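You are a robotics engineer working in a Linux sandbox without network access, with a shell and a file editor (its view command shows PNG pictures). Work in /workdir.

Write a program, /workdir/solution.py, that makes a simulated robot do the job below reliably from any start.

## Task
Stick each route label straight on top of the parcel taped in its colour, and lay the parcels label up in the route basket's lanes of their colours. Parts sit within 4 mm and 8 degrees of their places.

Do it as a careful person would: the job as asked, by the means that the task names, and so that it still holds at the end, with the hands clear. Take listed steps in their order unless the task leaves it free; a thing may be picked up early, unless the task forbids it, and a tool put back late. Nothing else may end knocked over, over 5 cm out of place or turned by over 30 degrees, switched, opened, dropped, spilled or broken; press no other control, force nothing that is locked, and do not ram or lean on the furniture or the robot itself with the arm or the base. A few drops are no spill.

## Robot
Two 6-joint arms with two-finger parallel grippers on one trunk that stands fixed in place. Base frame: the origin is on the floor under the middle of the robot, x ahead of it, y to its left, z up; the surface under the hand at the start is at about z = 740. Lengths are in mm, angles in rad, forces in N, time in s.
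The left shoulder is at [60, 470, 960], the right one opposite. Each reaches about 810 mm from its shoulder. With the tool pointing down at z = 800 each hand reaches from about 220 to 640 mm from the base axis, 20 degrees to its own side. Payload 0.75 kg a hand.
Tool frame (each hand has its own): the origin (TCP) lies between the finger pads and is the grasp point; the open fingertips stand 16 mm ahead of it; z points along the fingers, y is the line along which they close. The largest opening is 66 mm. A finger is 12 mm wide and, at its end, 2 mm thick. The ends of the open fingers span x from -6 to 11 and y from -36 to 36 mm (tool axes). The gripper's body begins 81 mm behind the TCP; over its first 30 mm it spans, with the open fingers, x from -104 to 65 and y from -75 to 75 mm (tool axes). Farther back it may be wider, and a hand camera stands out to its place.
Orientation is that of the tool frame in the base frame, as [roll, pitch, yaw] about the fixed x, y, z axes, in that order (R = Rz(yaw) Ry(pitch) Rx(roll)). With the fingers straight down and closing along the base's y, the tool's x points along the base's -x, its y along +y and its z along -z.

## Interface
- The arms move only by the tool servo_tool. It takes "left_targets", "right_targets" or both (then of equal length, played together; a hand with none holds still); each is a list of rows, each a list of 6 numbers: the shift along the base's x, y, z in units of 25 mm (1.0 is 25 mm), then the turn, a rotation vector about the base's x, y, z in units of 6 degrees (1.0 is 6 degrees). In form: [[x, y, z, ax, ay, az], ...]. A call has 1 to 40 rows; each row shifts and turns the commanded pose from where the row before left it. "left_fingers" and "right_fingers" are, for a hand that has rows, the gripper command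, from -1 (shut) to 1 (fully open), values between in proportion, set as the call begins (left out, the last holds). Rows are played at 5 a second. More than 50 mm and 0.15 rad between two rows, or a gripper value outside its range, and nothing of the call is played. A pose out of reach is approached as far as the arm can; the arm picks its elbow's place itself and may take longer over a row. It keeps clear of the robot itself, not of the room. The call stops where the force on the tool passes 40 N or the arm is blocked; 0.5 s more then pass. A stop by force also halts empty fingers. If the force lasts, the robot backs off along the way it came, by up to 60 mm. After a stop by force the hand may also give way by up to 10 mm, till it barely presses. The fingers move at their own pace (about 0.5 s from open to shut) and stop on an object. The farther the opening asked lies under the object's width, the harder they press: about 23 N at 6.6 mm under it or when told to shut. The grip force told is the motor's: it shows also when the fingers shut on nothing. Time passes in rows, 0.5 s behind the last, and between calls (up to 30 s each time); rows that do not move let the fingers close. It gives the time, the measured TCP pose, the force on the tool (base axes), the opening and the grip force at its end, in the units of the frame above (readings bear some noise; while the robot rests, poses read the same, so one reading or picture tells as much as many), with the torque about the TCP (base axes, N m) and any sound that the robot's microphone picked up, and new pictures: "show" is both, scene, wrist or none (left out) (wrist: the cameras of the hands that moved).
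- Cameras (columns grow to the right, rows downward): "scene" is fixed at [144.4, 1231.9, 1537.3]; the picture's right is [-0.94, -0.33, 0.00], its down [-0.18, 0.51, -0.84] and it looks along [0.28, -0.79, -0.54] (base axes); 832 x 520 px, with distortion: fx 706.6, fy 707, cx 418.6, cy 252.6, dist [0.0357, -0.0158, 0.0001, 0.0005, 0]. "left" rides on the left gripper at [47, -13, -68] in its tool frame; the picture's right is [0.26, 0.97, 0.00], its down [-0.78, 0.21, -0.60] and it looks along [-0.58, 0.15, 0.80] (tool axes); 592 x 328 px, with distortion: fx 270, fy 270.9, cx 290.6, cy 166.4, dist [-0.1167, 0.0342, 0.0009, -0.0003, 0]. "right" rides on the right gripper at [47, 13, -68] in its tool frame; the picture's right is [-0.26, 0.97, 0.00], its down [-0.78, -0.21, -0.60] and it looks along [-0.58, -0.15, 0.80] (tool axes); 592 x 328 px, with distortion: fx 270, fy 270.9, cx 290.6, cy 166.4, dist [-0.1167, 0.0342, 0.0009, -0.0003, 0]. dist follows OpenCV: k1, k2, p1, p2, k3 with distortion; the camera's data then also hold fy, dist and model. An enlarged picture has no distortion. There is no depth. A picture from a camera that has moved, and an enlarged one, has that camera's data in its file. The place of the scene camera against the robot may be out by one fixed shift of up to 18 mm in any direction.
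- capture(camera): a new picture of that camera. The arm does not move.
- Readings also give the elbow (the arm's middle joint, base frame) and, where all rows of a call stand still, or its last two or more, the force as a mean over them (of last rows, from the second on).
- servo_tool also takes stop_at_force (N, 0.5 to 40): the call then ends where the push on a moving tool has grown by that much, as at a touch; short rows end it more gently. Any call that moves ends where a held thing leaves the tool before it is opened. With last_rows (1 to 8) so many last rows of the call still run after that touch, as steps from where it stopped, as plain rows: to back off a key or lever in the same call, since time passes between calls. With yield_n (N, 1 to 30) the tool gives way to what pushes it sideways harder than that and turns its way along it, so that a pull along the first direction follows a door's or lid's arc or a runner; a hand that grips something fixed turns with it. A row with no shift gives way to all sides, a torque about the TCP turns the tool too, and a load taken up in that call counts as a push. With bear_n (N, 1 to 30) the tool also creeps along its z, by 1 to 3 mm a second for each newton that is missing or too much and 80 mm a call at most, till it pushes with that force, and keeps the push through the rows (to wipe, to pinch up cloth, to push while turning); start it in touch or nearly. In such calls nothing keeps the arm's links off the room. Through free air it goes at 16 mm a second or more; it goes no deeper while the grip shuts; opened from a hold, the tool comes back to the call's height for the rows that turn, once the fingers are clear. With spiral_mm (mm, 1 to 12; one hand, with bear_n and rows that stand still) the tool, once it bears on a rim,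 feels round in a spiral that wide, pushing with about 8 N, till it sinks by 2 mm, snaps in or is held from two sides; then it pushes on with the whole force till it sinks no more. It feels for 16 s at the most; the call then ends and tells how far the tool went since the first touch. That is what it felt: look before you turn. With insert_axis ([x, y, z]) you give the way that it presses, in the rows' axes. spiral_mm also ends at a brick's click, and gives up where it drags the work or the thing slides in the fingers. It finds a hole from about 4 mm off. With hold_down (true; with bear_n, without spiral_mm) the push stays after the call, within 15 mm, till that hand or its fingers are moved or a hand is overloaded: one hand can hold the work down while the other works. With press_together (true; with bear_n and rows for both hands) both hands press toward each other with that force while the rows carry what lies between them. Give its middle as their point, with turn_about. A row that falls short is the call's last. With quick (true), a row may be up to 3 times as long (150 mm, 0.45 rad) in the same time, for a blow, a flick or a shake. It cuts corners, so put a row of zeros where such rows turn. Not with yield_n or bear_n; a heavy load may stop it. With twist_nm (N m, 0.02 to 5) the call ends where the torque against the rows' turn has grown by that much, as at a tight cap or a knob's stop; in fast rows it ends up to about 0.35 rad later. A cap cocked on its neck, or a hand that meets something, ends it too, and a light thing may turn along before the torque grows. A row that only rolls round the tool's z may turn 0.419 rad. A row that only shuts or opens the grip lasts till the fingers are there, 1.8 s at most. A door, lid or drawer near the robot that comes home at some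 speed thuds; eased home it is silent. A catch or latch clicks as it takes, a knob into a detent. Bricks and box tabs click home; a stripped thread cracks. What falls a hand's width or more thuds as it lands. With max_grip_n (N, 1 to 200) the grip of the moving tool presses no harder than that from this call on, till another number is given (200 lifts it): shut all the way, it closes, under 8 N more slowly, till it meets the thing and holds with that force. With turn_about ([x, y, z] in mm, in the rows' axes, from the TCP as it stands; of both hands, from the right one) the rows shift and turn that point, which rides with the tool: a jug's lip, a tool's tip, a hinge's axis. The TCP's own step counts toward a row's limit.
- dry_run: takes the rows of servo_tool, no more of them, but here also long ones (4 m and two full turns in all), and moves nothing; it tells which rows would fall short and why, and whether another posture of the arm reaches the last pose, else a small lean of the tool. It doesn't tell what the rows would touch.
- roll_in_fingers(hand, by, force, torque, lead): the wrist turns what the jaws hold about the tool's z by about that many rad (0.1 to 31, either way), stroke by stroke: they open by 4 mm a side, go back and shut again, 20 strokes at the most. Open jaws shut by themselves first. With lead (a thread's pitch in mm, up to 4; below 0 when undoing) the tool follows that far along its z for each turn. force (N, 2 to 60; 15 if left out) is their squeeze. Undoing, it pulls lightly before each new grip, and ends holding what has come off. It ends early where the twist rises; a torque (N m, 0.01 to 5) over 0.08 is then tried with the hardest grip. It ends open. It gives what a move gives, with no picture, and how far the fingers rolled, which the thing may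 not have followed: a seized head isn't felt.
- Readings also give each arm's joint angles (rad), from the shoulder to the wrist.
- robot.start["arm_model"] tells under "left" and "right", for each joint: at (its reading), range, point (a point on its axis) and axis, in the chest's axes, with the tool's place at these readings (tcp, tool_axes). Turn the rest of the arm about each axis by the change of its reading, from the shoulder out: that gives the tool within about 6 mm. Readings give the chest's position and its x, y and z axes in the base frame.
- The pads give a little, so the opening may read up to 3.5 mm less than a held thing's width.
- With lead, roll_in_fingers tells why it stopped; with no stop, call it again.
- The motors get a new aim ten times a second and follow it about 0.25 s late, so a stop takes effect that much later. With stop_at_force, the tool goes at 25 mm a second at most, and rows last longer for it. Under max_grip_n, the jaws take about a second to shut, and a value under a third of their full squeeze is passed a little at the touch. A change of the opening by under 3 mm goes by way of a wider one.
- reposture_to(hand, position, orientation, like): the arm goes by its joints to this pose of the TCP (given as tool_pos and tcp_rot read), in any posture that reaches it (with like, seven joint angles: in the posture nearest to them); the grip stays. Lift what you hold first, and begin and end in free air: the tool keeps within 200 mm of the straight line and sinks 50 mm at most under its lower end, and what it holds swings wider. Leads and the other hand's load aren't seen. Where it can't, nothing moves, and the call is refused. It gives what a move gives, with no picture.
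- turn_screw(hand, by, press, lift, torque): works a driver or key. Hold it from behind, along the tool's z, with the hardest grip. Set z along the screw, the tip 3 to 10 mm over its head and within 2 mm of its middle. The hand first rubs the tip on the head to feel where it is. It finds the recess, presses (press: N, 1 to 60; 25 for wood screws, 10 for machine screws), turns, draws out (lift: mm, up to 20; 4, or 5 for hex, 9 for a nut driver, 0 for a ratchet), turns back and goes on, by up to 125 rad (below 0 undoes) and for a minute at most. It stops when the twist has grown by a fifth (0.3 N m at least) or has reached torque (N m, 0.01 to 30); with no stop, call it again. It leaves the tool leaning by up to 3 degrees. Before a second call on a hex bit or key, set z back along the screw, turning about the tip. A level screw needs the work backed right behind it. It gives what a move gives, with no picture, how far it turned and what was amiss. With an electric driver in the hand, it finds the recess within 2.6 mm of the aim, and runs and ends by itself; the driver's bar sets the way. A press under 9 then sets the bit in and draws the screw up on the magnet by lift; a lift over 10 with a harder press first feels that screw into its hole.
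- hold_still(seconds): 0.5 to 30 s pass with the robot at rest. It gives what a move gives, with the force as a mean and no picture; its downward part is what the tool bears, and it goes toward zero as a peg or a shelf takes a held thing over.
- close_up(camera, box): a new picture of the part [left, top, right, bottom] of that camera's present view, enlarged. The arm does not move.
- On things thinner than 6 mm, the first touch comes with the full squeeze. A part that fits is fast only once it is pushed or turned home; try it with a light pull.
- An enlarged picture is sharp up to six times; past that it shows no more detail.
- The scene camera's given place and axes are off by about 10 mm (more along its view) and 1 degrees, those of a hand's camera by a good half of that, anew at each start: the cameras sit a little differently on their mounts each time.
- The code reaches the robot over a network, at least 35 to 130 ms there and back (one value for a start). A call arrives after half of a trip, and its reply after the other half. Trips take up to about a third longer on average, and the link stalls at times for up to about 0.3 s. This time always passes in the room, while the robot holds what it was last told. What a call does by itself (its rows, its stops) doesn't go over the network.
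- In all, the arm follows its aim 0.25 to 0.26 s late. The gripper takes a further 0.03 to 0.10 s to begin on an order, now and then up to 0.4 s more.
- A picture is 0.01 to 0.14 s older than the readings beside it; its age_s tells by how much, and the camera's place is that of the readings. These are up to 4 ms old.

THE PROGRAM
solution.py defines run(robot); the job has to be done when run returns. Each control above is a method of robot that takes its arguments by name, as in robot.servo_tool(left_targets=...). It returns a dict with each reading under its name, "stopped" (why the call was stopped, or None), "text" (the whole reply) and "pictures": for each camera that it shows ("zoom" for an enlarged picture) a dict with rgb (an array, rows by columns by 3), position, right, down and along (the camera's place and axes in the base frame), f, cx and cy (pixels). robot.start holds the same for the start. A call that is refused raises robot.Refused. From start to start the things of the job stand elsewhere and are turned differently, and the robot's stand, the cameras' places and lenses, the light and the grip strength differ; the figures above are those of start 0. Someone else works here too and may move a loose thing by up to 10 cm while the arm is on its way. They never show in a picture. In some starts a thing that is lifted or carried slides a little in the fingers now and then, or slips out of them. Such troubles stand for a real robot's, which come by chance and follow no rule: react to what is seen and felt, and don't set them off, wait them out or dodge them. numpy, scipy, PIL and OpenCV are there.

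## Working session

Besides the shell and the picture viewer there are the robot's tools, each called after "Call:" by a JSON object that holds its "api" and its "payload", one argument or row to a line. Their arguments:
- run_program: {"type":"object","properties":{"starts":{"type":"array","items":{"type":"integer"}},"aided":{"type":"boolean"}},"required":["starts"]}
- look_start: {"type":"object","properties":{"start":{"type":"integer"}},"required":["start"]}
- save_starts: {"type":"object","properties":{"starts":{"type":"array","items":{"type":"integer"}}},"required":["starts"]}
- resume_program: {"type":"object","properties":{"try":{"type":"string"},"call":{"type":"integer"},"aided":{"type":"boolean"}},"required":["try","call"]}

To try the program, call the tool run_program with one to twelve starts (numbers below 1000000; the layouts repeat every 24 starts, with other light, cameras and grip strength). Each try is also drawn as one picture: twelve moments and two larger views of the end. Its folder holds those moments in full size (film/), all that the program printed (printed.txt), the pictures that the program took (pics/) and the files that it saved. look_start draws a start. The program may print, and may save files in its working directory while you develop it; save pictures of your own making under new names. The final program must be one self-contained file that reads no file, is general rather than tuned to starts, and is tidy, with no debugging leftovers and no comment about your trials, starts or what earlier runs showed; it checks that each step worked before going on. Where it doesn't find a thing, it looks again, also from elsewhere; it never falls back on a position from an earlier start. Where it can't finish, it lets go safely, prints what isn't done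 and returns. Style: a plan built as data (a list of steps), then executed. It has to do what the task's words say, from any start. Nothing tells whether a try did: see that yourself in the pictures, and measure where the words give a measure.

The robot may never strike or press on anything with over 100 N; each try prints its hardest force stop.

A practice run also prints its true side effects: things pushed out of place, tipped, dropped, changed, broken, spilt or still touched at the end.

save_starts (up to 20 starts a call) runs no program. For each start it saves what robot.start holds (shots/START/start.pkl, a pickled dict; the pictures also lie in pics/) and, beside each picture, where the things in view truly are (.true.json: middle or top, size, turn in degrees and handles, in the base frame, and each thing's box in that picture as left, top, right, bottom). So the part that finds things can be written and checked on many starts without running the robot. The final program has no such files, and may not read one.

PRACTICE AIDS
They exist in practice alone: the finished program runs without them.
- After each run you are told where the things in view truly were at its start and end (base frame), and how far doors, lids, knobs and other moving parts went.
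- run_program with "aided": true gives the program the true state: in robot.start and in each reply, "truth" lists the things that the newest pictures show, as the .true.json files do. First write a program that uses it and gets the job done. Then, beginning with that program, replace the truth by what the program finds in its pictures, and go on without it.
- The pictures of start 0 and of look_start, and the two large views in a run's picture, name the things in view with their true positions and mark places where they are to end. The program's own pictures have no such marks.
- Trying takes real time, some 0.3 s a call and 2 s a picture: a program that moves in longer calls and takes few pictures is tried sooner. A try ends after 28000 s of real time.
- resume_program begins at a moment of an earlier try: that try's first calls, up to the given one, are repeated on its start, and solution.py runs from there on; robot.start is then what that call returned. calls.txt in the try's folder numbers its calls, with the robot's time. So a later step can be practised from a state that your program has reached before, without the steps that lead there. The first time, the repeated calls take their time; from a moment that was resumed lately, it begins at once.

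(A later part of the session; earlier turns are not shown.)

```bash
cd /workdir; sed -n 900,1330p solution.py
```

```text
        lead = self.lead(joints)
        for a, b in zip(poses, poses[1:]):
            step, count = between(a, b), int(apart(a, b) / pace) + 1
            for k in range(1, count + 1):
                following = joints_at(nudged(a, step * k / count), joints)
                self.turning = np.clip(self.turning + (following - joints) / 0.001, -1, 1)
                joints, before, lead = following, lead, self.lead(following)
                rows.append(step / count + lead - before)
        return np.array(rows)

    def move(self, *poses, pace=24.0, **options):
        """Go straight through the poses; tells whether it was cut short."""
        return self.servo(self.rows_along([self.pose, *poses], pace), **options)

    def follow(self, poses):
        """Step from pose to pose, each time making up for where the last step ended."""
        for a, b in zip(poses, poses[1:]):
            rows = self.rows_along([a, b], 3)
            self.servo(rows + 0.6 * np.clip(between(self.pose, a), -4, 4) / len(rows))

    def reach(self, *poses, pace=24.0, within=2.0):
        """Move, then make up for what the soft joints fell short."""
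        for attempt in range(3):
            way, stopped = unit(between(self.pose, poses[-1])[:3]), self.move(*poses, pace=pace)
            poses, rest = poses[-1:], between(self.pose, poses[-1])
            if stopped or rest[:3] @ way > (10 if pace < 20 else 25 if attempt else np.inf):
                raise Trouble(f"the {self.name} hand was held up on its way")
            if np.linalg.norm(rest[:3]) < within and np.linalg.norm(rest[3:]) < within:
                return

    def settle(self, goal, within):
        """Hop sideways till the tool is over or under a pose. Each hop ends on the way down,
        so that the joints' friction is the same each time."""
        for _ in range(4):
            miss = between(self.pose, goal) * (1, 1, 0, 0, 0, 1)
            if np.linalg.norm(miss) < within:
                return
            there = nudged(self.pose, 0.65 * miss)
            self.move(shifted(there, UP * 15), there, pace=5)

    def rise(self, height, pace=12.0):
        self.move(shifted(self.pose, UP * height), pace=pace)

    def set_width(self, width, rows=3):
        self.servo([np.zeros(6)] * rows, **{f"{self.name}_fingers": float(np.clip(width / 33 - 1, -1, 1))})

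    def way_is_free(self, goal, branch):
        """Whether the straight way to a pose is clear of things and smooth for the joints."""
        step, joints, body = between(self.pose, goal), self.joints, self.body()
        if np.linalg.norm(step[3:]) > 150:
            return False
        count = int(apart(self.pose, goal) / 20) + 1
        obstacles = self.bench.obstacles(self.load)
        needed = min(20, *(clearance(apply(end, body), obstacles) - 1 for end in (self.pose, goal)))
        for k in range(1, count + 1):
            pose = nudged(self.pose, step * k / count)
            following, margin = joints_for(self.name, nudged(pose, -self.error), branch)
            if (margin < 0 or np.abs(following - joints).max() > 0.4
                    or clearance(apply(pose, body), obstacles) < needed):
                return False
            joints = following
        return True

    def raised(self, pose, above):
        """The pose, lifted till hand and load are that far above the tallest thing."""
        lowest = apply(pose, self.body())[:, 2].min()
        return shifted(pose, UP * max(0, TABLE + SIGN + above - lowest))

    def drawn_in(self, pose, branch):
        """The pose, drawn toward the shoulder as far as it lies out of reach."""
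        inward = unit((shoulder(self.name) - pose[:3, 3]) * (1, 1, 0))
        poses = (shifted(pose, inward * way) for way in range(0, 121, 5))
        return next((nearer for nearer in poses if self.margin(nearer, branch) > 0.02), pose)

    def travel(self, goal, branch=1, within=4.0):
        """Go to a pose: straight if the way is free, else over the top of everything."""
        free = self.way_is_free(self.drawn_in(goal, branch), branch)
        self.recall(goal)
        high, higher, goal = (self.drawn_in(pose, branch)
                              for pose in (self.raised(goal, 25), self.raised(goal, 60), goal))
        if not free:
            self.clear(25)
            if not self.way_is_free(high, branch):
                self.clear(60)
                self.reposture(higher, branch)
            if apart(high, goal) > 15:
                self.reach(high, within=15)
        self.reach(goal, within=within)

    def clear(self, above):
        """Rise till hand and load are that far above the tallest thing."""
        height = self.raised(self.pose, above)[2, 3] - self.pose[2, 3]
        if height > 5:
            self.rise(height, pace=20)

    def reposture(self, pose, branch):
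        """Go to a pose by the joints."""
        joints = joints_for(self.name, nudged(pose, -self.error), branch)[0]
        if joints is None:
            raise Trouble(f"a place is out of the {self.name} hand's reach")
        goal, turning = pose_for(self.name, joints), np.sign(joints - self.joints)
        try:
            self.bench.reading = self.robot.reposture_to(
                hand=self.name, position=goal[:3, 3].tolist(), like=joints.tolist(),
                orientation=Rotation.from_matrix(goal[:3, :3]).as_euler("xyz").tolist())
        except self.robot.Refused:
            self.steer(joints)
        self.turning = turning
        self.carry()

    def steer(self, joints):
        """Lead the tool along the way on which all joints turn evenly, with the shoulder raised
        wherever that way dips. The arm may halt where its wrist straightens, and then goes on."""
        def aloft(joints):
            poses = (pose_for(self.name, joints - lift * np.eye(7)[1]) for lift in np.arange(0, 0.5, 0.01))
            return next(pose for pose in poses if apply(pose, body)[:, 2].min() >= lowest)

        body = self.body()
        for _ in range(10):
            lowest = min(TABLE + SIGN + 40, *(apply(pose_for(self.name, end), body)[:, 2].min()
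                                              for end in (self.joints, joints)))
            way = np.linspace(self.joints, joints, int(np.abs(joints - self.joints).max() / 0.06) + 2)
            if self.servo([between(a, b) for a, b in itertools.pairwise(map(aloft, way))]):
                break
            if np.abs(joints - self.joints).max() < 0.3:
                return
        raise Trouble(f"the {self.name} arm finds no way to turn its wrist")


# ---------------------------------------------------------------- the map of the bench

ROBOT = Thing("robot", np.eye(4), solids=[box((-200, 188), (-700, 700), (600, 845)),
                                          box((0, 120), (410, 530), (800, 1200)),
                                          box((0, 120), (-530, -410), (800, 1200))])
TILTS = [np.array(turn) for turn in itertools.product((0, -3, 3), repeat=3)]


class Bench:
    """Where everything is, kept up to date from the pictures."""

    def __init__(self, robot):
        self.robot, self.reading, self.things, self.anchored = robot, robot.start, {}, False
        self.missing, self.last_view = set(), None
        self.scene = Eye(self, "scene")
        self.hands = self.left, self.right = Hand(self, "left"), Hand(self, "right")

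    def other(self, hand):
        return self.left if hand is self.right else self.right

    def standing(self):
        return [thing for thing in self.things.values() if all(thing is not hand.load for hand in self.hands)]

    def obstacles(self, *besides):
        """What a hand has to keep clear of. A leaflet leans behind the basket."""
        things = [ROBOT, *(thing for thing in self.standing() if thing not in besides)]
        if "basket" in self.things:
            behind = frame(self.things["basket"].at + (95, 0, 0), (0, 22, 0))
            things.append(Thing("leaflet", behind, solids=[box((0, 200), (-400, 300), (-50, 290))]))
        if self.things.get("dispenser") in things:
            things.append(self.berth())
        return things

    def berth(self):
        """The room about and under the labels' tabs, which shift at a touch."""
        dispenser = self.things["dispenser"]
        return Thing("tabs", dispenser.pose,
                     solids=[box((-45, -14), (y - 29, y + 29), (-LINER, 6)) for y in dispenser.slots.values()])

    def register(self, eye, view):
        """Fit the camera to the things of the map; gives those that are seen in their places,
        and those that are plainly not."""
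        def attempt(reaches):
            trial, twins = copy.copy(start), [copy.copy(thing) for thing in things]
            fit(trial, twins, loads, (*reaches, 5, 3.5, 2.5, 2, 2))
            return sum(twin.found for twin in twins if twin.fits), trial, twins

        loads = [hand.load for hand in self.hands if hand.load]
        things = [thing for thing in self.standing()
                  if view.shows(view.project(thing.outline(view, loads)[0])[0]).sum() >= 15]
        start, lost = copy.copy(view), view.doubt[0] > 5
        if things and lost:
            pivot = frame(view.pivot)
            together = Thing("all", pivot, [moved([t.edges], inverse(pivot) @ t.pose) for t in things])
            search(view, together, 40 if self.anchored else 60, TILTS if eye is not self.scene else [0], loads, step=5)
            start.pose = pivot @ inverse(together.pose) @ view.pose
            start.pivot = (start.pose @ inverse(view.mount))[:3, 3]
        found, trial, twins = max(map(attempt, [(12, 9, 7), ()] if lost else [()]), key=lambda entry: entry[0])
        if found < (35 if lost else 25):
            return [], []
        seen = [thing for thing, twin in zip(things, twins) if twin.fits]
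        view.pose, view.pivot = trial.pose, trial.pivot
        fit(view, seen, loads + [thing for thing in things if thing not in seen], (3.5, 2.5, 2, 2))
        return seen, [thing for thing, twin in zip(things, twins) if twin.sought > 45 and twin.match < 0.3]

    def guesses(self, view, name):
        """Where a thing may be in a picture: about its last place first, then by its colour."""
        known = self.things.get(name)
        if name.endswith("label"):
            yield label_guesses(view, known, self.things["dispenser"])
            return
        if known:
            for reach in (36, 120):
                yield [(known.guessed_at(known.pose), reach, np.arange(-3, 4) * (7.5 if name in PARCELS else 3))]
        if name in PARCELS:
            yield labelled_guesses(view, known) if known and known.covered else parcel_guesses(view, name)
        else:
            yield basket_guesses(view) if name == "basket" else dispenser_guesses(view)

    def look(self, eye, *names, part=None):
        """Take a picture and update the map from it; gives the named things that were not seen."""
        view = eye.view(part)
        if eye is not self.scene and eye.has_parcel:
            self.check_load(eye, view)
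        seen, absent = self.register(eye, view)
        if eye is self.scene:
            names = [*names, *(thing.name for thing in absent if thing.name not in names)]
        for name in names:
            if self.things.get(name) in seen:
                continue
            for guesses in self.guesses(view, name):
                thing = best_guess(view, guesses, seen)
                if thing:
                    self.things[name] = thing
                    seen.append(thing)
                    if name in PARCELS:
                        self.rest(thing)
                    break
        if any(thing.doubt[0] > KNOWN[0] for thing in seen):
            fit(view, seen, [hand.load for hand in self.hands if hand.load])
        for thing in seen:
            thing.doubt = np.minimum(thing.doubt, KNOWN)
        if seen:
            eye.adopt(view)
        if len(seen) > 1 and eye is not self.scene and not self.anchored:
            self.anchor(-eye.error[:3] * (1, 1, 0), eye)
        self.last_view = view
        self.missing = (self.missing | set(names)) - {thing.name for thing in seen}
        return [name for name in names if self.things.get(name) not in seen]

    def rest(self, parcel):
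        """Stand a parcel level on the map, on the bench or on the basket's floor."""
        basket = self.things.get("basket")
        inside = basket is not None and (np.abs(apply(inverse(basket.pose), parcel.at)[:2]) < (70, 190)).all()
        parcel.pose = planar(*parcel.at[:2], TABLE + FLOOR * inside + PARCELS[parcel.name][2], yaw_of(parcel.pose))

    def remake(self, thing):
        """Put a new shape of a thing on the map."""
        thing.doubt = KNOWN
        self.things[thing.name] = thing

    def anchor(self, shift, hand):
        """Shift the map, which came from the far scene camera, to where a hand finds things."""
        for thing in self.things.values():
            thing.pose = shifted(thing.pose, shift)
        for eye in (self.scene, hand):
            eye.error[:3] += shift
        for other in self.hands:
            other.errors = [(other.sure_at, other.error)] * (other is hand)
        self.anchored = True

    def see(self, eye, *names):
        """Look, and make sure that these things are about where the map has them."""
        before = [self.things[name].pose for name in names]
        anchored, missed = self.anchored, self.look(eye, *names)
        if missed:
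            raise Trouble(f"the {eye.name} camera does not see the {missed[0]} where it was")
        for name, pose in zip(names, before):
            if anchored and np.linalg.norm(between(pose, self.things[name].pose)) > 18:
                raise Trouble(f"the {name} has been moved")
        return self.last_view

    def check_load(self, hand, view):
        """Measure how a parcel sits in the fingers."""
        parcel, still = copy.copy(hand.load), copy.copy(view)
        still.doubt, parcel.doubt = np.zeros(6), np.array([5, 5, 4, 3, 3, 3.0])
        fit(still, [parcel])
        if parcel.match > 0.5:
            hand.grasp = inverse(hand.pose) @ parcel.pose
            hand.carry()
        return parcel.match > 0.5


# ---------------------------------------------------------------- poses of the hands

PINCH_PITCH, PINCH_DEPTH = 38.0, 12.0   # the fingers' slope, and how far they go onto a tab
PRESS_AT, PRESS_LEAN = 28.0, -30.0      # where along a label it is first pressed, leaning away
HANGING, TOUCHING, FLAT = (10, 10, 8, 4, 4, 4), (6, 6, 1.5, 3, 6, 4), (8, 8, 0, 0, 0, 6)   # doubts about a label
ABOUT = planar(0, 0, 0, 180)            # a parcel end for end
SIDEWAYS = -1                           # the wrist's branch with the fingers closing up and down


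def fingertips(at, heading=0.0, lean=0.0):
    return pointing(at, heading, lean) @ frame((0, 0, -TIP))


def pinching(at, swing, back=0.0):
    """The right tool in a label's frame, its fingertips at a point (or that far back from it),
    pointing along the label and down, swung about the closing line."""
    return (pointing(at, 0, 90 - PINCH_PITCH) @ frame(turn=(0, 0, 90)) @ frame(turn=(0, swing, 0))
            @ frame((0, 0, -TIP - back)))


def at_tab(swing, back=0.0):
    return pinching((PINCH_DEPTH - LABEL[0] / 2, 0, 0), swing, back)


def hanging(slope, x):
    """A label sloping down toward its band, with the point x of its middle line at the origin."""
    return frame(turn=(0, slope, 0)) @ frame((-x, 0, 0))


def hovering(gap, slope):
    """A sloping label in its parcel's frame, the far end that far above its place and a little
    beyond it, since it draws back as the label is laid."""
    return frame((LABEL[0] / 2 + 0.5, 0, gap)) @ hanging(slope, LABEL[0] / 2)


def laying(height, swing):
    """The right tool in a parcel's frame, that high above it, the label's far end in its place."""
    free = LABEL[0] - PINCH_DEPTH
    return pinching((LABEL[0] / 2 + 1.5 - np.sqrt(free ** 2 - height ** 2), 0, height), swing)


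def misfit(pose):
    """How far a pose is from the origin, either way round: in mm, or in twos of degrees."""
    return max(np.hypot(pose[0, 3], pose[1, 3]), abs(wrap(yaw_of(pose), 180)) / 2)


Carry = collections.namedtuple("Carry", "cost hand grasp opening goal")


def approach(colour, hand, grasp):
    """Which hand comes at a parcel, and with its camera over which end."""
    return colour, hand.name, grasp[0, 0] > 0


@functools.lru_cache(maxsize=None)
def grasps(depth):
    """Ways to hold a parcel across its width: the tool in its frame, and how awkward that is."""
    ways = [(lean + 0.7 * offset, planar(0, 0, 0, end) @ fingertips((-offset, 0, -depth), 0, lean)
             @ frame(turn=(0, 0, flip)))
            for lean, offset, end, flip in itertools.product(range(0, 46, 5), (0, 15, 32), (0, 180), (0, 180))]
    return sorted(ways, key=lambda way: way[0])


MIDDLE = np.array([420, 120])   # where both hands reach well
ASIDE = {"left": pointing((60, 780, 1020), 90), "right": pointing((60, -780, 1020), -90)}
PARKED = {"left": pointing((330, 400, 980), 0), "right": planar(340, -300, 940, -5) @ pinching((0, 0, 0), 0)}
LOOKOUTS = {"left": [pointing((x, y, 990), heading, -10) for x, y, heading in
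                     ((400, 330, -90), (540, 430, -90), (400, 380, 90), (500, 230, -90), (300, 250, -90))],
            "right": [pointing((x, y, 990), heading, -10) for x, y, heading in
                      ((520, -350, 90), (380, -330, 90), (500, -250, 90))]}


# ---------------------------------------------------------------- the job

class Job(Bench):
    def __init__(self, robot):
        super().__init__(robot)
        self.known_bench = None     # an outline that is sure to lie within the bench
        self.taken_from = None      # where the parcel in the hand stood
        self.swing = 0              # how the right hand holds its label
        self.slot = None            # where that label lay
        self.station = None         # where the parcel that is being labelled should stand
        self.stuck = {}             # how each label lies on its parcel
        self.failed = collections.Counter()   # how often each approach has come to nothing

    # ---- finding things

    def survey(self):
        """Calibrate the hands' cameras and find everything."""
        for hand in self.hands:
            if not hand.calibrate():
                hand.travel(LOOKOUTS[hand.name][0], within=10)
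                if not hand.calibrate():
                    raise Trouble(f"the {hand.name} camera does not make out its fingers")
        self.find("basket", "dispenser", *PARCELS)
        self.left.travel(self.overlook(), within=10)
        self.see(self.left, "basket")
        self.things["basket"].doubt = FIRM
        for pose in LOOKOUTS["left"]:
            if not self.anchored:
                self.left.travel(pose, within=10)
                self.look(self.left)
        corners = np.vstack([apply(thing.pose, solid_points(solid, 999))
                             for thing in self.things.values() for solid in thing.solids])
        self.known_bench = cv2.convexHull(corners[:, :2].astype(np.float32))

    def overlook(self):
        """A pose of the left hand from which it sees the basket's lanes and sign."""
        basket = self.things["basket"].at
        poses = [pointing(basket + (-back, 40, 220), 0, lean) for back, lean in
                 ((0, -20), (30, -15), (50, -8), (70, 0), (100, 5), (130, 10))]
        return next((pose for pose in poses if self.left.margin(pose) > 0.15), poses[-1])

    def find(self, *names):
        """Look for things from one place after another till each has been seen."""
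        for eye, part in self.viewpoints():
            names = self.look(eye, *names, part=part)
            if not names:
                return
        raise Trouble("not found: " + ", ".join(names))

    def viewpoints(self):
        yield self.scene, None
        free = [hand for hand in self.hands if not hand.load]
        for hand in self.hands:
            if hand in free:
                hand.travel(ASIDE[hand.name], within=10)
            else:
                self.park(hand)
        whole = View(self.robot.start["pictures"]["scene"])
        for y in (-150, 400, 120):
            corners = solid_points(box((280, 660), (y - 230, y + 230), (TABLE, TABLE + 80)), 999)
            pixels = whole.project(corners)[0].clip(0, whole.size)
            yield self.scene, np.r_[pixels.min(0), pixels.max(0)].astype(int).tolist()
        for hand in sorted(free, key=lambda hand: (hand is self.left) == ("dispenser" in self.missing)):
            hand.set_width(OPEN, 1)
            for pose in LOOKOUTS[hand.name]:
                if hand.margin(pose) > 0.05:
                    hand.travel(pose, within=10)
                    yield hand, None
            hand.travel(ASIDE[hand.name], within=10)

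    def park(self, hand):
        """Take a hand out of the other one's way."""
        if SIDE[hand.name] * hand.pose[1, 3] < 280:
            hand.travel(PARKED[hand.name], SIDEWAYS if hand is self.right else 1, within=15)

    def recover(self):
        """After trouble, put back what the hands carry, take them clear, and look for
```

```bash
cd /workdir; sed -n 1330,1870p solution.py
```

```text
        """After trouble, put back what the hands carry, take them clear, and look for
        whatever has been missed."""
        label = None if self.right.has_parcel else self.right.load
        if label and clearance(apply(self.left.pose, self.left.body()), [label]) < 50:
            self.right.move(shifted(self.right.pose, UP * 6), self.right.pose @ frame((0, 0, -75)), pace=10)
        for hand in self.hands:
            if not hand.load:
                hand.rise(20)
            hand.clear(25)
            if hand.has_parcel:
                self.put(hand, lambda: self.taken_from)
            if not hand.load:
                hand.set_width(OPEN, 1)
            hand.forget()
        for hand in self.hands:
            self.park(hand)
        self.find(*self.missing)

    # ---- choosing how to go about it

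    def lane(self, colour):
        return self.things["basket"].pose @ frame((LANE_X, lane_offset(colour), FLOOR + PARCELS[colour][2]))

    def waiting(self, colour):
        """The label of a colour, as long as it lies on the dispenser."""
        dispenser = self.things["dispenser"]
        if colour in dispenser.slots:
            return make_waiting_label(colour, dispenser.pose @ frame((0, dispenser.slots[colour], 0)))
        return self.things.get(colour + " label")

    def without(self, colour):
        """The dispenser without one of its labels."""
        dispenser = self.things["dispenser"]
        return make_dispenser(dispenser.pose, {c: y for c, y in dispenser.slots.items() if c != colour})

    def strain(self, hand, pose, width, obstacles, room, branch=1):
        """How hard a pose is for a hand: 0 with room to spare, infinite if it cannot be taken."""
        margin = min(hand.margin(shifted(pose, UP * rise), branch) for rise in (0, 55))
        if margin < 0.03:
            return np.inf
        gap = clearance(apply(pose, hand_points(width)), obstacles) - room
        return np.inf if gap < 0 else 200 * max(0, 0.25 - margin) + 2 * max(0, 3 - gap)

    def best_carry(self, colour, start, goals, hands, grips):
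        """The cheapest way to take a parcel to one of the (cost, goal)s, with the first of the
        (depth, opening)s that has room."""
        obstacles, best = self.obstacles(self.things[colour]), Carry(np.inf, None, None, None, None)
        corners = solid_points(self.things[colour].solids[0])
        if any(clearance(apply(pose, corners), [self.berth()]) < 0 for pose in (start, goals[0][1])):
            return best
        for rank, (depth, opening) in enumerate(grips):
            for (awkward, grasp), hand, (cost, goal) in itertools.product(grasps(depth), hands, goals):
                cost += awkward + 15 * (hand is self.right) + 20 * rank
                cost += 50 * (self.failed[approach(colour, hand, grasp)] // 2)
                if cost < best.cost:
                    cost += self.strain(hand, start @ grasp, opening, obstacles, 2 * (opening == OPEN))
                if cost < best.cost:
                    cost += self.strain(hand, goal @ grasp, PARCELS[colour][1] + 4, obstacles, 0.5)
                if cost < best.cost:
                    best = Carry(cost, hand, grasp, opening, goal)
            if best.hand:
                break
        return best

    def best_fetch(self, colour, goal):
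        return self.best_carry(colour, self.things[colour].pose, [(0, goal), (0, goal @ ABOUT)],
                               [hand for hand in self.hands if not hand.load], self.grips(colour, 22))

    def best_filing(self, colour, start):
        lane = self.lane(colour)
        return self.best_carry(colour, start, [(0, lane), (25, lane @ ABOUT)], [self.left], self.grips(colour, 17))

    @staticmethod
    def grips(colour, deepest):
        """Depths and openings of the fingers at a parcel, for less and less room beside it."""
        narrow = PARCELS[colour][1] + 6
        return (deepest, OPEN), (12, OPEN), (14, narrow), (9, narrow)

    def best_swing(self, colour):
        """The swing at which the right hand gets at a label's tab most easily."""
        label = self.waiting(colour)
        if label is None:
            return self.swing
        obstacles = [*self.obstacles(self.things["dispenser"], label), self.without(colour)]
        return min((0, 10, 20, 30, -10, -20, 40), key=lambda swing: abs(swing) + self.strain(
            self.right, label.pose @ at_tab(swing), 0, obstacles, 2, SIDEWAYS))

    def station_cost(self, colour, pose, swing):
        """How hard it is for both hands to label a parcel that stands at a pose."""
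        parcel = self.things[colour]
        obstacles = self.obstacles(parcel)
        gap = clearance(apply(pose, solid_points(parcel.solids[0])), obstacles)
        cost = 0 if self.stands_at(colour, pose) else np.inf if gap < 12 else 12 + max(0, 30 - gap)
        easy = self.right.easy_branch(pose @ laying(8, swing))
        for hand, tool, width, branch in (
                (self.right, laying(8, swing), 8, easy),
                (self.right, shifted(laying(8, swing), (-34, 0, 6)), 8, easy),
                (self.right, shifted(laying(8, swing), (-20, 0, 25)), 8, easy),
                (self.left, fingertips((-35, 0, 0)), 0, 1),
                (self.left, fingertips((PRESS_AT, 0, 0), 0, PRESS_LEAN), 0, 1)):
            if cost < np.inf:
                cost += self.strain(hand, pose @ tool, width, obstacles, 5, branch)
        return cost

    def stations(self, colour):
        """The eight cheapest (cost, pose)s for labelling a parcel: where it stands, or a free
        place among the things, which is sure to be on the bench."""
        parcel, swing, later = self.things[colour], self.best_swing(colour), self.after(self.without(colour))
        places = [(x, y) for x in range(280, 520, 20) for y in range(-60, 280, 20)
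                  if cv2.pointPolygonTest(self.known_bench, (x, y), True) > 40]
        poses = [parcel.pose, parcel.pose @ ABOUT]
        poses += [planar(x, y, parcel.at[2], yaw) for x, y in places for yaw in range(0, 106, 15)]
        costs = [later.station_cost(colour, pose, swing) + 0.15 * abs(wrap(yaw_of(pose) - 35)) for pose in poses]
        return [(costs[k], poses[k]) for k in np.argsort(costs)[:8] if costs[k] < np.inf]

    def best_station(self, colour, stations):
        """The cheapest of the stations, with the ways there and on to the lane counted in."""
        best, later = (np.inf, None), self.after(self.without(colour))
        for cost, pose in stations:
            if cost < best[0]:
                cost += 0.3 * later.best_filing(colour, pose).cost
                if not self.stands_at(colour, pose):
                    cost += 0.3 * self.best_fetch(colour, pose).cost
                best = min(best, (cost, pose), key=lambda entry: entry[0])
        return best

    def stands_at(self, colour, pose):
        return misfit(inverse(pose) @ self.things[colour].pose) < 0.1

    def after(self, *things):
        """The job as it will stand once these things have changed."""
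        later = copy.copy(self)
        later.things = {**self.things, **{thing.name: thing for thing in things}}
        return later

    def order(self):
        """The colours, low parcels first, so that the fingers have room beside those in the
        lanes, but each only once there is room to label it."""
        ahead, order = self, []
        while len(order) < len(PARCELS):
            waiting = sorted((c for c in PARCELS if c not in order), key=lambda c: PARCELS[c][2])
            least, chosen = np.inf, waiting[0]
            for rank, colour in enumerate(waiting):
                if 15 * (rank + 1) < least:
                    cost = ahead.best_station(colour, ahead.stations(colour))[0] + 15 * rank
                    least, chosen = min((least, chosen), (cost, colour), key=lambda entry: entry[0])
            order.append(chosen)
            ahead = ahead.after(make_parcel(chosen, self.lane(chosen)), ahead.without(chosen))
        return order

    # ---- moving parcels

    def pick(self, colour, carry):
        """Grip a parcel and lift it."""
        def gripping(height):
            return shifted(self.things[colour].pose @ carry.grasp, UP * height)

        hand, self.things[colour].doubt = carry.hand, KNOWN
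        self.failed[approach(colour, hand, carry.grasp)] += 1
        hand.set_width(OPEN, 1)
        hand.travel(shifted(gripping(75), 25 * unit(gripping(0)[:3, 0] * (1, 1, 0))), within=8)
        self.see(hand, colour)
        hand.set_width(carry.opening, 1)
        for _ in range(3):
            hand.travel(gripping(32), within=3)
            self.see(hand, colour)
            if np.abs(between(hand.pose, gripping(0))[[0, 1, 5]]).max() < 5:
                break
        hand.settle(gripping(0), (carry.opening - PARCELS[colour][1]) / 5)
        hand.reach(gripping(0), pace=8, within=3.5)
        hand.set_width(0)
        if abs(hand.width - PARCELS[colour][1]) > 6:
            hand.set_width(carry.opening)
            raise Trouble(f"the fingers missed the {colour} parcel")
        hand.load, self.taken_from = self.things[colour], self.things[colour].pose
        hand.grasp = inverse(hand.pose) @ hand.load.pose
        hand.rise(30)
        self.failed.clear()

    def put(self, hand, goal, within=4.0):
        """Set the held parcel down at goal(), let go and rise."""
        def holding(height):
            return shifted(goal() @ inverse(hand.grasp), UP * height)

        colour = hand.load.name
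        hand.travel(holding(66))
        for height in (52, 24, 10):
            hand.reach(holding(height), pace=12, within=3)
            self.look(hand)
        hand.settle(holding(0), 2.5)
        hand.move(holding(-3.5), pace=3)
        self.look(hand)
        hand.settle(holding(0), within)
        self.rest(hand.load)
        hand.load.doubt, hand.load = 2 * KNOWN, None
        hand.set_width(PARCELS[colour][1] + 5)
        hand.rise(55, pace=10)
        hand.set_width(OPEN)
        self.see(hand, colour)

    def stroke(self, colour):
        """Draw a parcel by its top a little toward the middle of the bench, or toward more room."""
        def ease(way):
            gap = clearance(apply(parcel.pose, solid_points(parcel.solids[0])) + way, obstacles)
            return min(gap, 25) - 0.3 * np.linalg.norm(parcel.at[:2] + way[:2] - MIDDLE)

        def touching(height):
            spot = apply(self.things[colour].pose, (along, 0, height)) - 0.3 * way
            return fingertips(spot, np.degrees(np.arctan2(*(spot - shoulder(hand.name))[1::-1])), lean)

        parcel = self.things[colour]
        obstacles, free = self.obstacles(parcel), [hand for hand in self.hands if not hand.load]
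        way = max((planar(0, 0, 0, angle)[:3, 0] * 36 for angle in range(0, 360, 30)), key=ease)
        for lean, along, hand in itertools.product(range(0, 56, 5), (0, 25, -25), free):
            if self.strain(hand, touching(0), 0, obstacles, 3) < 30:
                break
        else:
            raise Trouble(f"the {colour} parcel is out of reach")
        self.park(self.other(hand))
        hand.set_width(OPEN, 1)
        hand.travel(touching(35) @ frame((0, 0, -15)))
        self.see(hand, colour)
        hand.set_width(0)
        hand.reach(touching(14), pace=8)
        hand.move(touching(-6 - lean / 10), pace=3)
        hand.move(shifted(hand.pose, way), pace=7)
        hand.rise(50)
        hand.set_width(OPEN)
        self.things[colour] = self.things[colour].guessed_at(shifted(self.things[colour].pose, 0.7 * way))
        if self.look(hand, colour):
            self.find(colour)

    def shift(self, colour, carry):
        self.park(self.other(carry.hand))
        self.pick(colour, carry)
        self.put(carry.hand, lambda: carry.goal)

    def make_room(self, colour):
        """Lay the other parcel that is most in the way in its lane, till its turn comes."""
        others = [c for c in PARCELS if c != colour and self.off_lane(c) > 20]
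        for other in sorted(others, key=lambda c: np.linalg.norm(self.things[c].at[:2] - MIDDLE)):
            carry = self.best_filing(other, self.things[other].pose)
            if carry.hand:
                return self.shift(other, carry)
        raise Trouble(f"there is no room to label the {colour} parcel")

    def fetch(self, colour):
        """Bring a parcel to a place where both hands can work on it."""
        self.find()
        for _ in range(12):
            stations = self.stations(colour)
            _, station = self.best_station(colour, stations)
            if station is not None:
                break
            (self.stroke if stations else self.make_room)(colour)
        else:
            raise Trouble(f"the {colour} parcel cannot be brought to where both hands reach")
        if not self.stands_at(colour, station):
            self.shift(colour, self.best_fetch(colour, station))
        parcel = self.things[colour]
        if abs(wrap(yaw_of(parcel.pose) - yaw_of(station))) > 90:
            parcel.pose = parcel.pose @ ABOUT
        self.station = parcel.pose

    # ---- labelling

    def peel(self, colour):
        """Pinch a label's tab and peel it off the dispenser."""
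        def pinch(back=0.0):
            return self.things[name].pose @ at_tab(swing, back)

        hand, name, swing = self.right, colour + " label", self.best_swing(colour)
        self.remake(self.waiting(colour))
        self.remake(self.without(colour))
        self.park(self.left)
        hand.set_width(33, 1)
        hand.travel(pinch(70 + 20 * (self.failed[name] % 3)) @ frame(turn=(0, 6, 0)), SIDEWAYS)
        self.failed[name] += 1
        self.see(hand, name)
        if clearance(apply(pinch(), hand_points(0)), [self.things["dispenser"]]) < 2:
            raise Trouble(f"the tab of the {name} does not stand free")
        for back in (25, 0, 0):
            hand.reach(pinch(back), pace=10)
            self.see(hand, name)
            if np.linalg.norm(between(hand.pose, pinch())[:3]) < 2.5:
                break
        hand.set_width(0)
        hand.rise(72, pace=8)
        label = self.things.pop(name)
        self.look(hand)
        view = self.last_view
        left_behind = label if label.has_its_colours(view) else best_guess(
            view, label_guesses(view, label, self.things["dispenser"]))
        if left_behind:
            self.remake(left_behind)
            hand.set_width(33)
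            raise Trouble(f"the {name} stayed on the dispenser")
        self.swing, self.slot, hand.load = swing, label.pose, make_label(colour, np.eye(4))
        hand.grasp = inverse(pinching((0, 0, 0), swing)) @ hanging(PINCH_PITCH + 3, PINCH_DEPTH - LABEL[0] / 2)
        hand.carry()

    def measure_label(self, view, colour, guess, doubt, flat_from=-LABEL[0] / 2):
        """The pose of a label in the frame of its parcel, in a picture whose camera is known."""
        parcel, view.doubt = self.things[colour], np.zeros(6)
        tab = frame((PINCH_DEPTH - LABEL[0] / 2, 0, 0))
        for turn in (0, 20, -20, 40, -40):
            label = make_label(colour, parcel.pose @ guess @ tab @ planar(0, 0, 0, turn) @ inverse(tab), flat_from)
            search(view, label, 20, np.arange(-12, 13, 4), step=2)
            label.doubt = np.array(doubt, float)
            fit(view, [label], reaches=(5, 3.5, 3.5, 2.5, 2, 1.5, 1.5))
            if label.match > 0.5:
                break
        else:
            raise Trouble(f"the {colour} label is not to be seen at its parcel")
        fit(view, [parcel], [make_label(colour, label.pose), *self.standing()], (3.5, 2.5, 2, 2))
        if parcel.sought > 10 and parcel.match < 0.3:
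            self.missing.add(colour)
            raise Trouble(f"the {colour} parcel is no longer under its label")
        return inverse(parcel.pose) @ label.pose

    def on(self, colour, pose):
        return self.things[colour].pose @ pose

    def hover(self, colour, gap, slope=PINCH_PITCH + 3, back=0.0):
        """The right tool, with the label's far end that far above and short of its place."""
        return self.on(colour, shifted(hovering(gap, slope), (-back, 0, 0))) @ inverse(self.right.grasp)

    def meet(self, colour):
        """Bring the label up to its parcel, and the left hand's camera over the far end."""
        left, right = self.left, self.right
        self.park(left)
        branch = right.easy_branch(self.on(colour, laying(8, self.swing)))
        right.travel(self.hover(colour, 40, back=60), branch, within=6)
        self.see(right, colour)
        left.set_width(OPEN, 1)
        left.travel(self.on(colour, fingertips((45, 0, 70), 0, PRESS_LEAN)), within=8)
        self.see(left, colour)
        left.reach(self.on(colour, fingertips((PRESS_AT, 0, 40), 0, PRESS_LEAN)), pace=15, within=4)
        self.see(left, colour)
        self.remake(make_parcel(colour, self.things[colour].pose, covered=True))
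        right.reach(self.hover(colour, 20, back=30), self.hover(colour, 16), pace=12, within=4)

    def aim(self, colour):
        """Steer the label's far end to just above its place; gives the label's slope."""
        right = self.right
        for attempt in range(8):
            guess = inverse(self.things[colour].pose) @ right.pose @ right.grasp
            place = self.measure_label(self.left.view(), colour, guess, HANGING)
            right.grasp = inverse(right.pose) @ self.on(colour, place)
            slope = np.degrees(np.arcsin(-place[2, 0]))
            miss = between(place, hovering(6.5, slope))
            if attempt and (np.abs(miss) < np.array([2.5, 2, 2.8, 2.5, 2.5, 2]) * (1 + attempt / 10)).all():
                return slope
            right.move(nudged(right.pose, 0.8 * between(right.pose, self.hover(colour, 6.5, slope))), pace=4)
        raise Trouble(f"the {colour} label does not come to its place")

    def end_miss(self, colour, chord):
        """How far a label's far end, which touches the parcel, lies from its place."""
        view, bent = self.left.view(), hovering(0, 1.5 * chord - PINCH_PITCH / 2)
        place = self.measure_label(view, colour, bent, TOUCHING, 8)
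        end, goal = (apply(self.on(colour, pose), (LABEL[0] / 2, 0, 0)) for pose in (place, hovering(0, 0)))
        return view.onto_level([view.project(end)[0]], goal[2])[0] - goal

    def lay(self, colour, slope):
        """Touch the label's far end down and lower the rest on an arc about it. The end slides
        till the label lies nearly flat, and is steered for so long."""
        def on_arc(chord):
            now, first = np.radians([chord, slope])
            way = np.array([np.cos(first) - np.cos(now), 0, np.sin(now) - np.sin(first)])
            return shifted(start, (LABEL[0] - PINCH_DEPTH) * self.things[colour].pose[:3, :3] @ way)

        right, start = self.right, self.hover(colour, 0, slope)
        right.follow([self.hover(colour, 6.5, slope), self.hover(colour, 2, slope), on_arc(slope - 4)])
        for before, chord in itertools.pairwise((slope - 4, 30, 26, 23, 20)):
            right.follow([on_arc(before), on_arc(chord)])
            miss = self.end_miss(colour, chord)
            start = shifted(start, (between(on_arc(chord), right.pose)[:3] - miss) * (1, 1, 0))
        right.follow([on_arc(chord) for chord in (20, 17.5, 15, 12.5, 10)])

    def release(self, colour):
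        """Press the label's far end on, and draw the other hand's fingers off the tab."""
        left, right, axes = self.left, self.right, self.things[colour].pose[:3, :3]
        left.set_width(0)
        for height, pace in ((14, 8), (8, 4), (-4, 3)):
            left.move(self.on(colour, fingertips((PRESS_AT, 0, height), 0, PRESS_LEAN)), pace=pace)
        right.load = None
        right.set_width(8)
        right.move(*(shifted(right.pose, axes @ way) for way in ((-12, 0, 0), (-34, 0, 4))), pace=4)
        right.move(shifted(right.pose, axes @ (-40, 0, 40)))
        left.rise(50)

    def stick(self, colour):
        """Lay the label on its parcel and leave it there."""
        self.remake(make_parcel(colour, self.things[colour].pose))
        if apart(self.things[colour].pose, self.station) > 25:
            self.fetch(colour)
        self.meet(colour)
        self.lay(colour, self.aim(colour))
        self.release(colour)
        self.stuck[colour] = np.eye(4)

    def view_label(self, colour, flat_from):
        """Measure from above how a label lies on its parcel."""
        self.left.set_width(OPEN, 1)
        self.left.travel(self.on(colour, fingertips((-25, 0, 45))))
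        view, pose = self.see(self.left, colour), self.things[colour].pose
        if Thing("tape", pose, marks=[(colour, (x, 0, 0)) for x in (-20, -10, 0, 10)]).has_its_colours(view):
            self.right.set_width(0)
            self.right.load = make_label(colour, self.right.pose @ self.right.grasp)
            raise Trouble(f"the {colour} label has stayed on the fingers", back=1)
        self.remake(make_parcel(colour, pose, covered=True))
        self.stuck[colour] = self.measure_label(view, colour, self.stuck[colour], FLAT, flat_from)
        self.remake(make_parcel(colour, self.things[colour].pose, True, self.stuck[colour]))

    def smooth(self, colour):
        """Dab the label down from end to end, along its middle and along its sides."""
        self.park(self.right)
        for opening in (0, 26):
            self.view_label(colour, 0)
            self.left.set_width(opening)
            dabs = [self.on(colour, self.stuck[colour]) @ fingertips((x, 0, z))
                    for x in np.linspace(30, -35, 7) for z in (14, 14, 4, -5.5, -5.5, 14, 14)]
            self.left.reach(dabs[0], pace=15, within=3)
            self.left.move(*dabs)
        self.view_label(colour, -LABEL[0] / 2)

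    # ---- filing

    def off_lane(self, colour):
        return misfit(inverse(self.lane(colour)) @ self.things[colour].pose)

    def file(self, colour, slacks=(2.0, 2.5, 3.0, TOLERANCE)):
        """Lay a labelled parcel in the middle of its lane. Each further go allows more slack."""
        for go, slack in enumerate(slacks, 1):
            if self.off_lane(colour) < slack:
                break
            carry = self.best_filing(colour, self.things[colour].pose)
            if carry.hand is None and self.off_lane(colour) > 20:
                self.fetch(colour)
                self.park(self.right)
                carry = self.best_filing(colour, self.things[colour].pose)
            if carry.hand is None or go == len(slacks):
                if self.off_lane(colour) < TOLERANCE:
                    break
                raise Trouble(f"the {colour} parcel cannot be brought to the middle of its lane")
            way = inverse(self.lane(colour)) @ carry.goal
            if self.off_lane(colour) > 20:
                carry.hand.set_width(OPEN, 1)
                for height in (85, 45):
                    carry.hand.travel(shifted(self.lane(colour) @ way @ carry.grasp, UP * height))
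                    self.see(carry.hand, "basket")
            self.pick(colour, carry)
            self.put(carry.hand, lambda: self.lane(colour) @ way, within=1.1)
        self.things[colour].doubt = FIRM

    def inspect(self, colour):
        """Look at a filed parcel once more, and set it right if it has shifted."""
        carry = self.best_filing(colour, self.lane(colour))
        self.left.travel(shifted(carry.goal @ carry.grasp, UP * 70) if carry.hand else self.overlook())
        self.things[colour].doubt = 2 * KNOWN
        self.see(self.left, colour)
        self.file(colour, (2.5, 3.0, TOLERANCE))

    # ---- leaving off

    def let_go(self):
        """Put back whatever the hands hold."""
        self.recover()
        if self.right.load:
            self.park(self.left)
            self.right.travel(shifted(self.slot @ at_tab(self.swing), UP * 72), SIDEWAYS)
            self.right.move(self.slot @ at_tab(self.swing), pace=6)
            self.right.load = None
            self.right.set_width(20)
            self.right.move(self.slot @ at_tab(self.swing, 50), pace=6)

    def retire(self):
        for hand in self.hands:
            hand.clear(100)


# ---------------------------------------------------------------- the plan

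ATTEMPTS = 6
PER_PARCEL = ("fetch", "peel", "stick", "smooth", "file")


def make_plan(colours):
    """The job as a list of (colour, steps); each step names a method of Job and its arguments."""
    return ([(colour, [(step, colour) for step in PER_PARCEL]) for colour in colours]
            + [(colour, [("inspect", colour)]) for colour in colours])


def execute(job, steps):
    """Work through steps, trying again after trouble; gives the reason if one never works."""
    troubles, at, reason = collections.Counter(), 0, None
    while at < len(steps):
        step, *arguments = steps[at]
        try:
            if reason:
                job.recover()
            getattr(job, step)(*arguments)
            at, reason = at + 1, None
        except (Trouble, job.robot.Refused) as trouble:
            reason = f"{step}: {trouble}"
            troubles[step] += 1
            if troubles[step] == ATTEMPTS:
                return reason
            at -= getattr(trouble, "back", 0)
    return None


def run(robot):
    job, undone = Job(robot), {}
    reason = execute(job, [("survey",)])
    if reason:
        print(f"No parcel is done ({reason}).")
        return
    for colour, steps in make_plan(job.order()):
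        reason = colour not in undone and execute(job, steps)
        if reason:
            undone[colour] = reason
            execute(job, [("let_go",)])
    execute(job, [("retire",)])
    for colour, place in job.stuck.items():
        if misfit(place) > TOLERANCE:
            undone.setdefault(colour, "its label is not straight on its middle")
    for colour, reason in undone.items():
        print(f"The {colour} parcel is not done ({reason}).")
```

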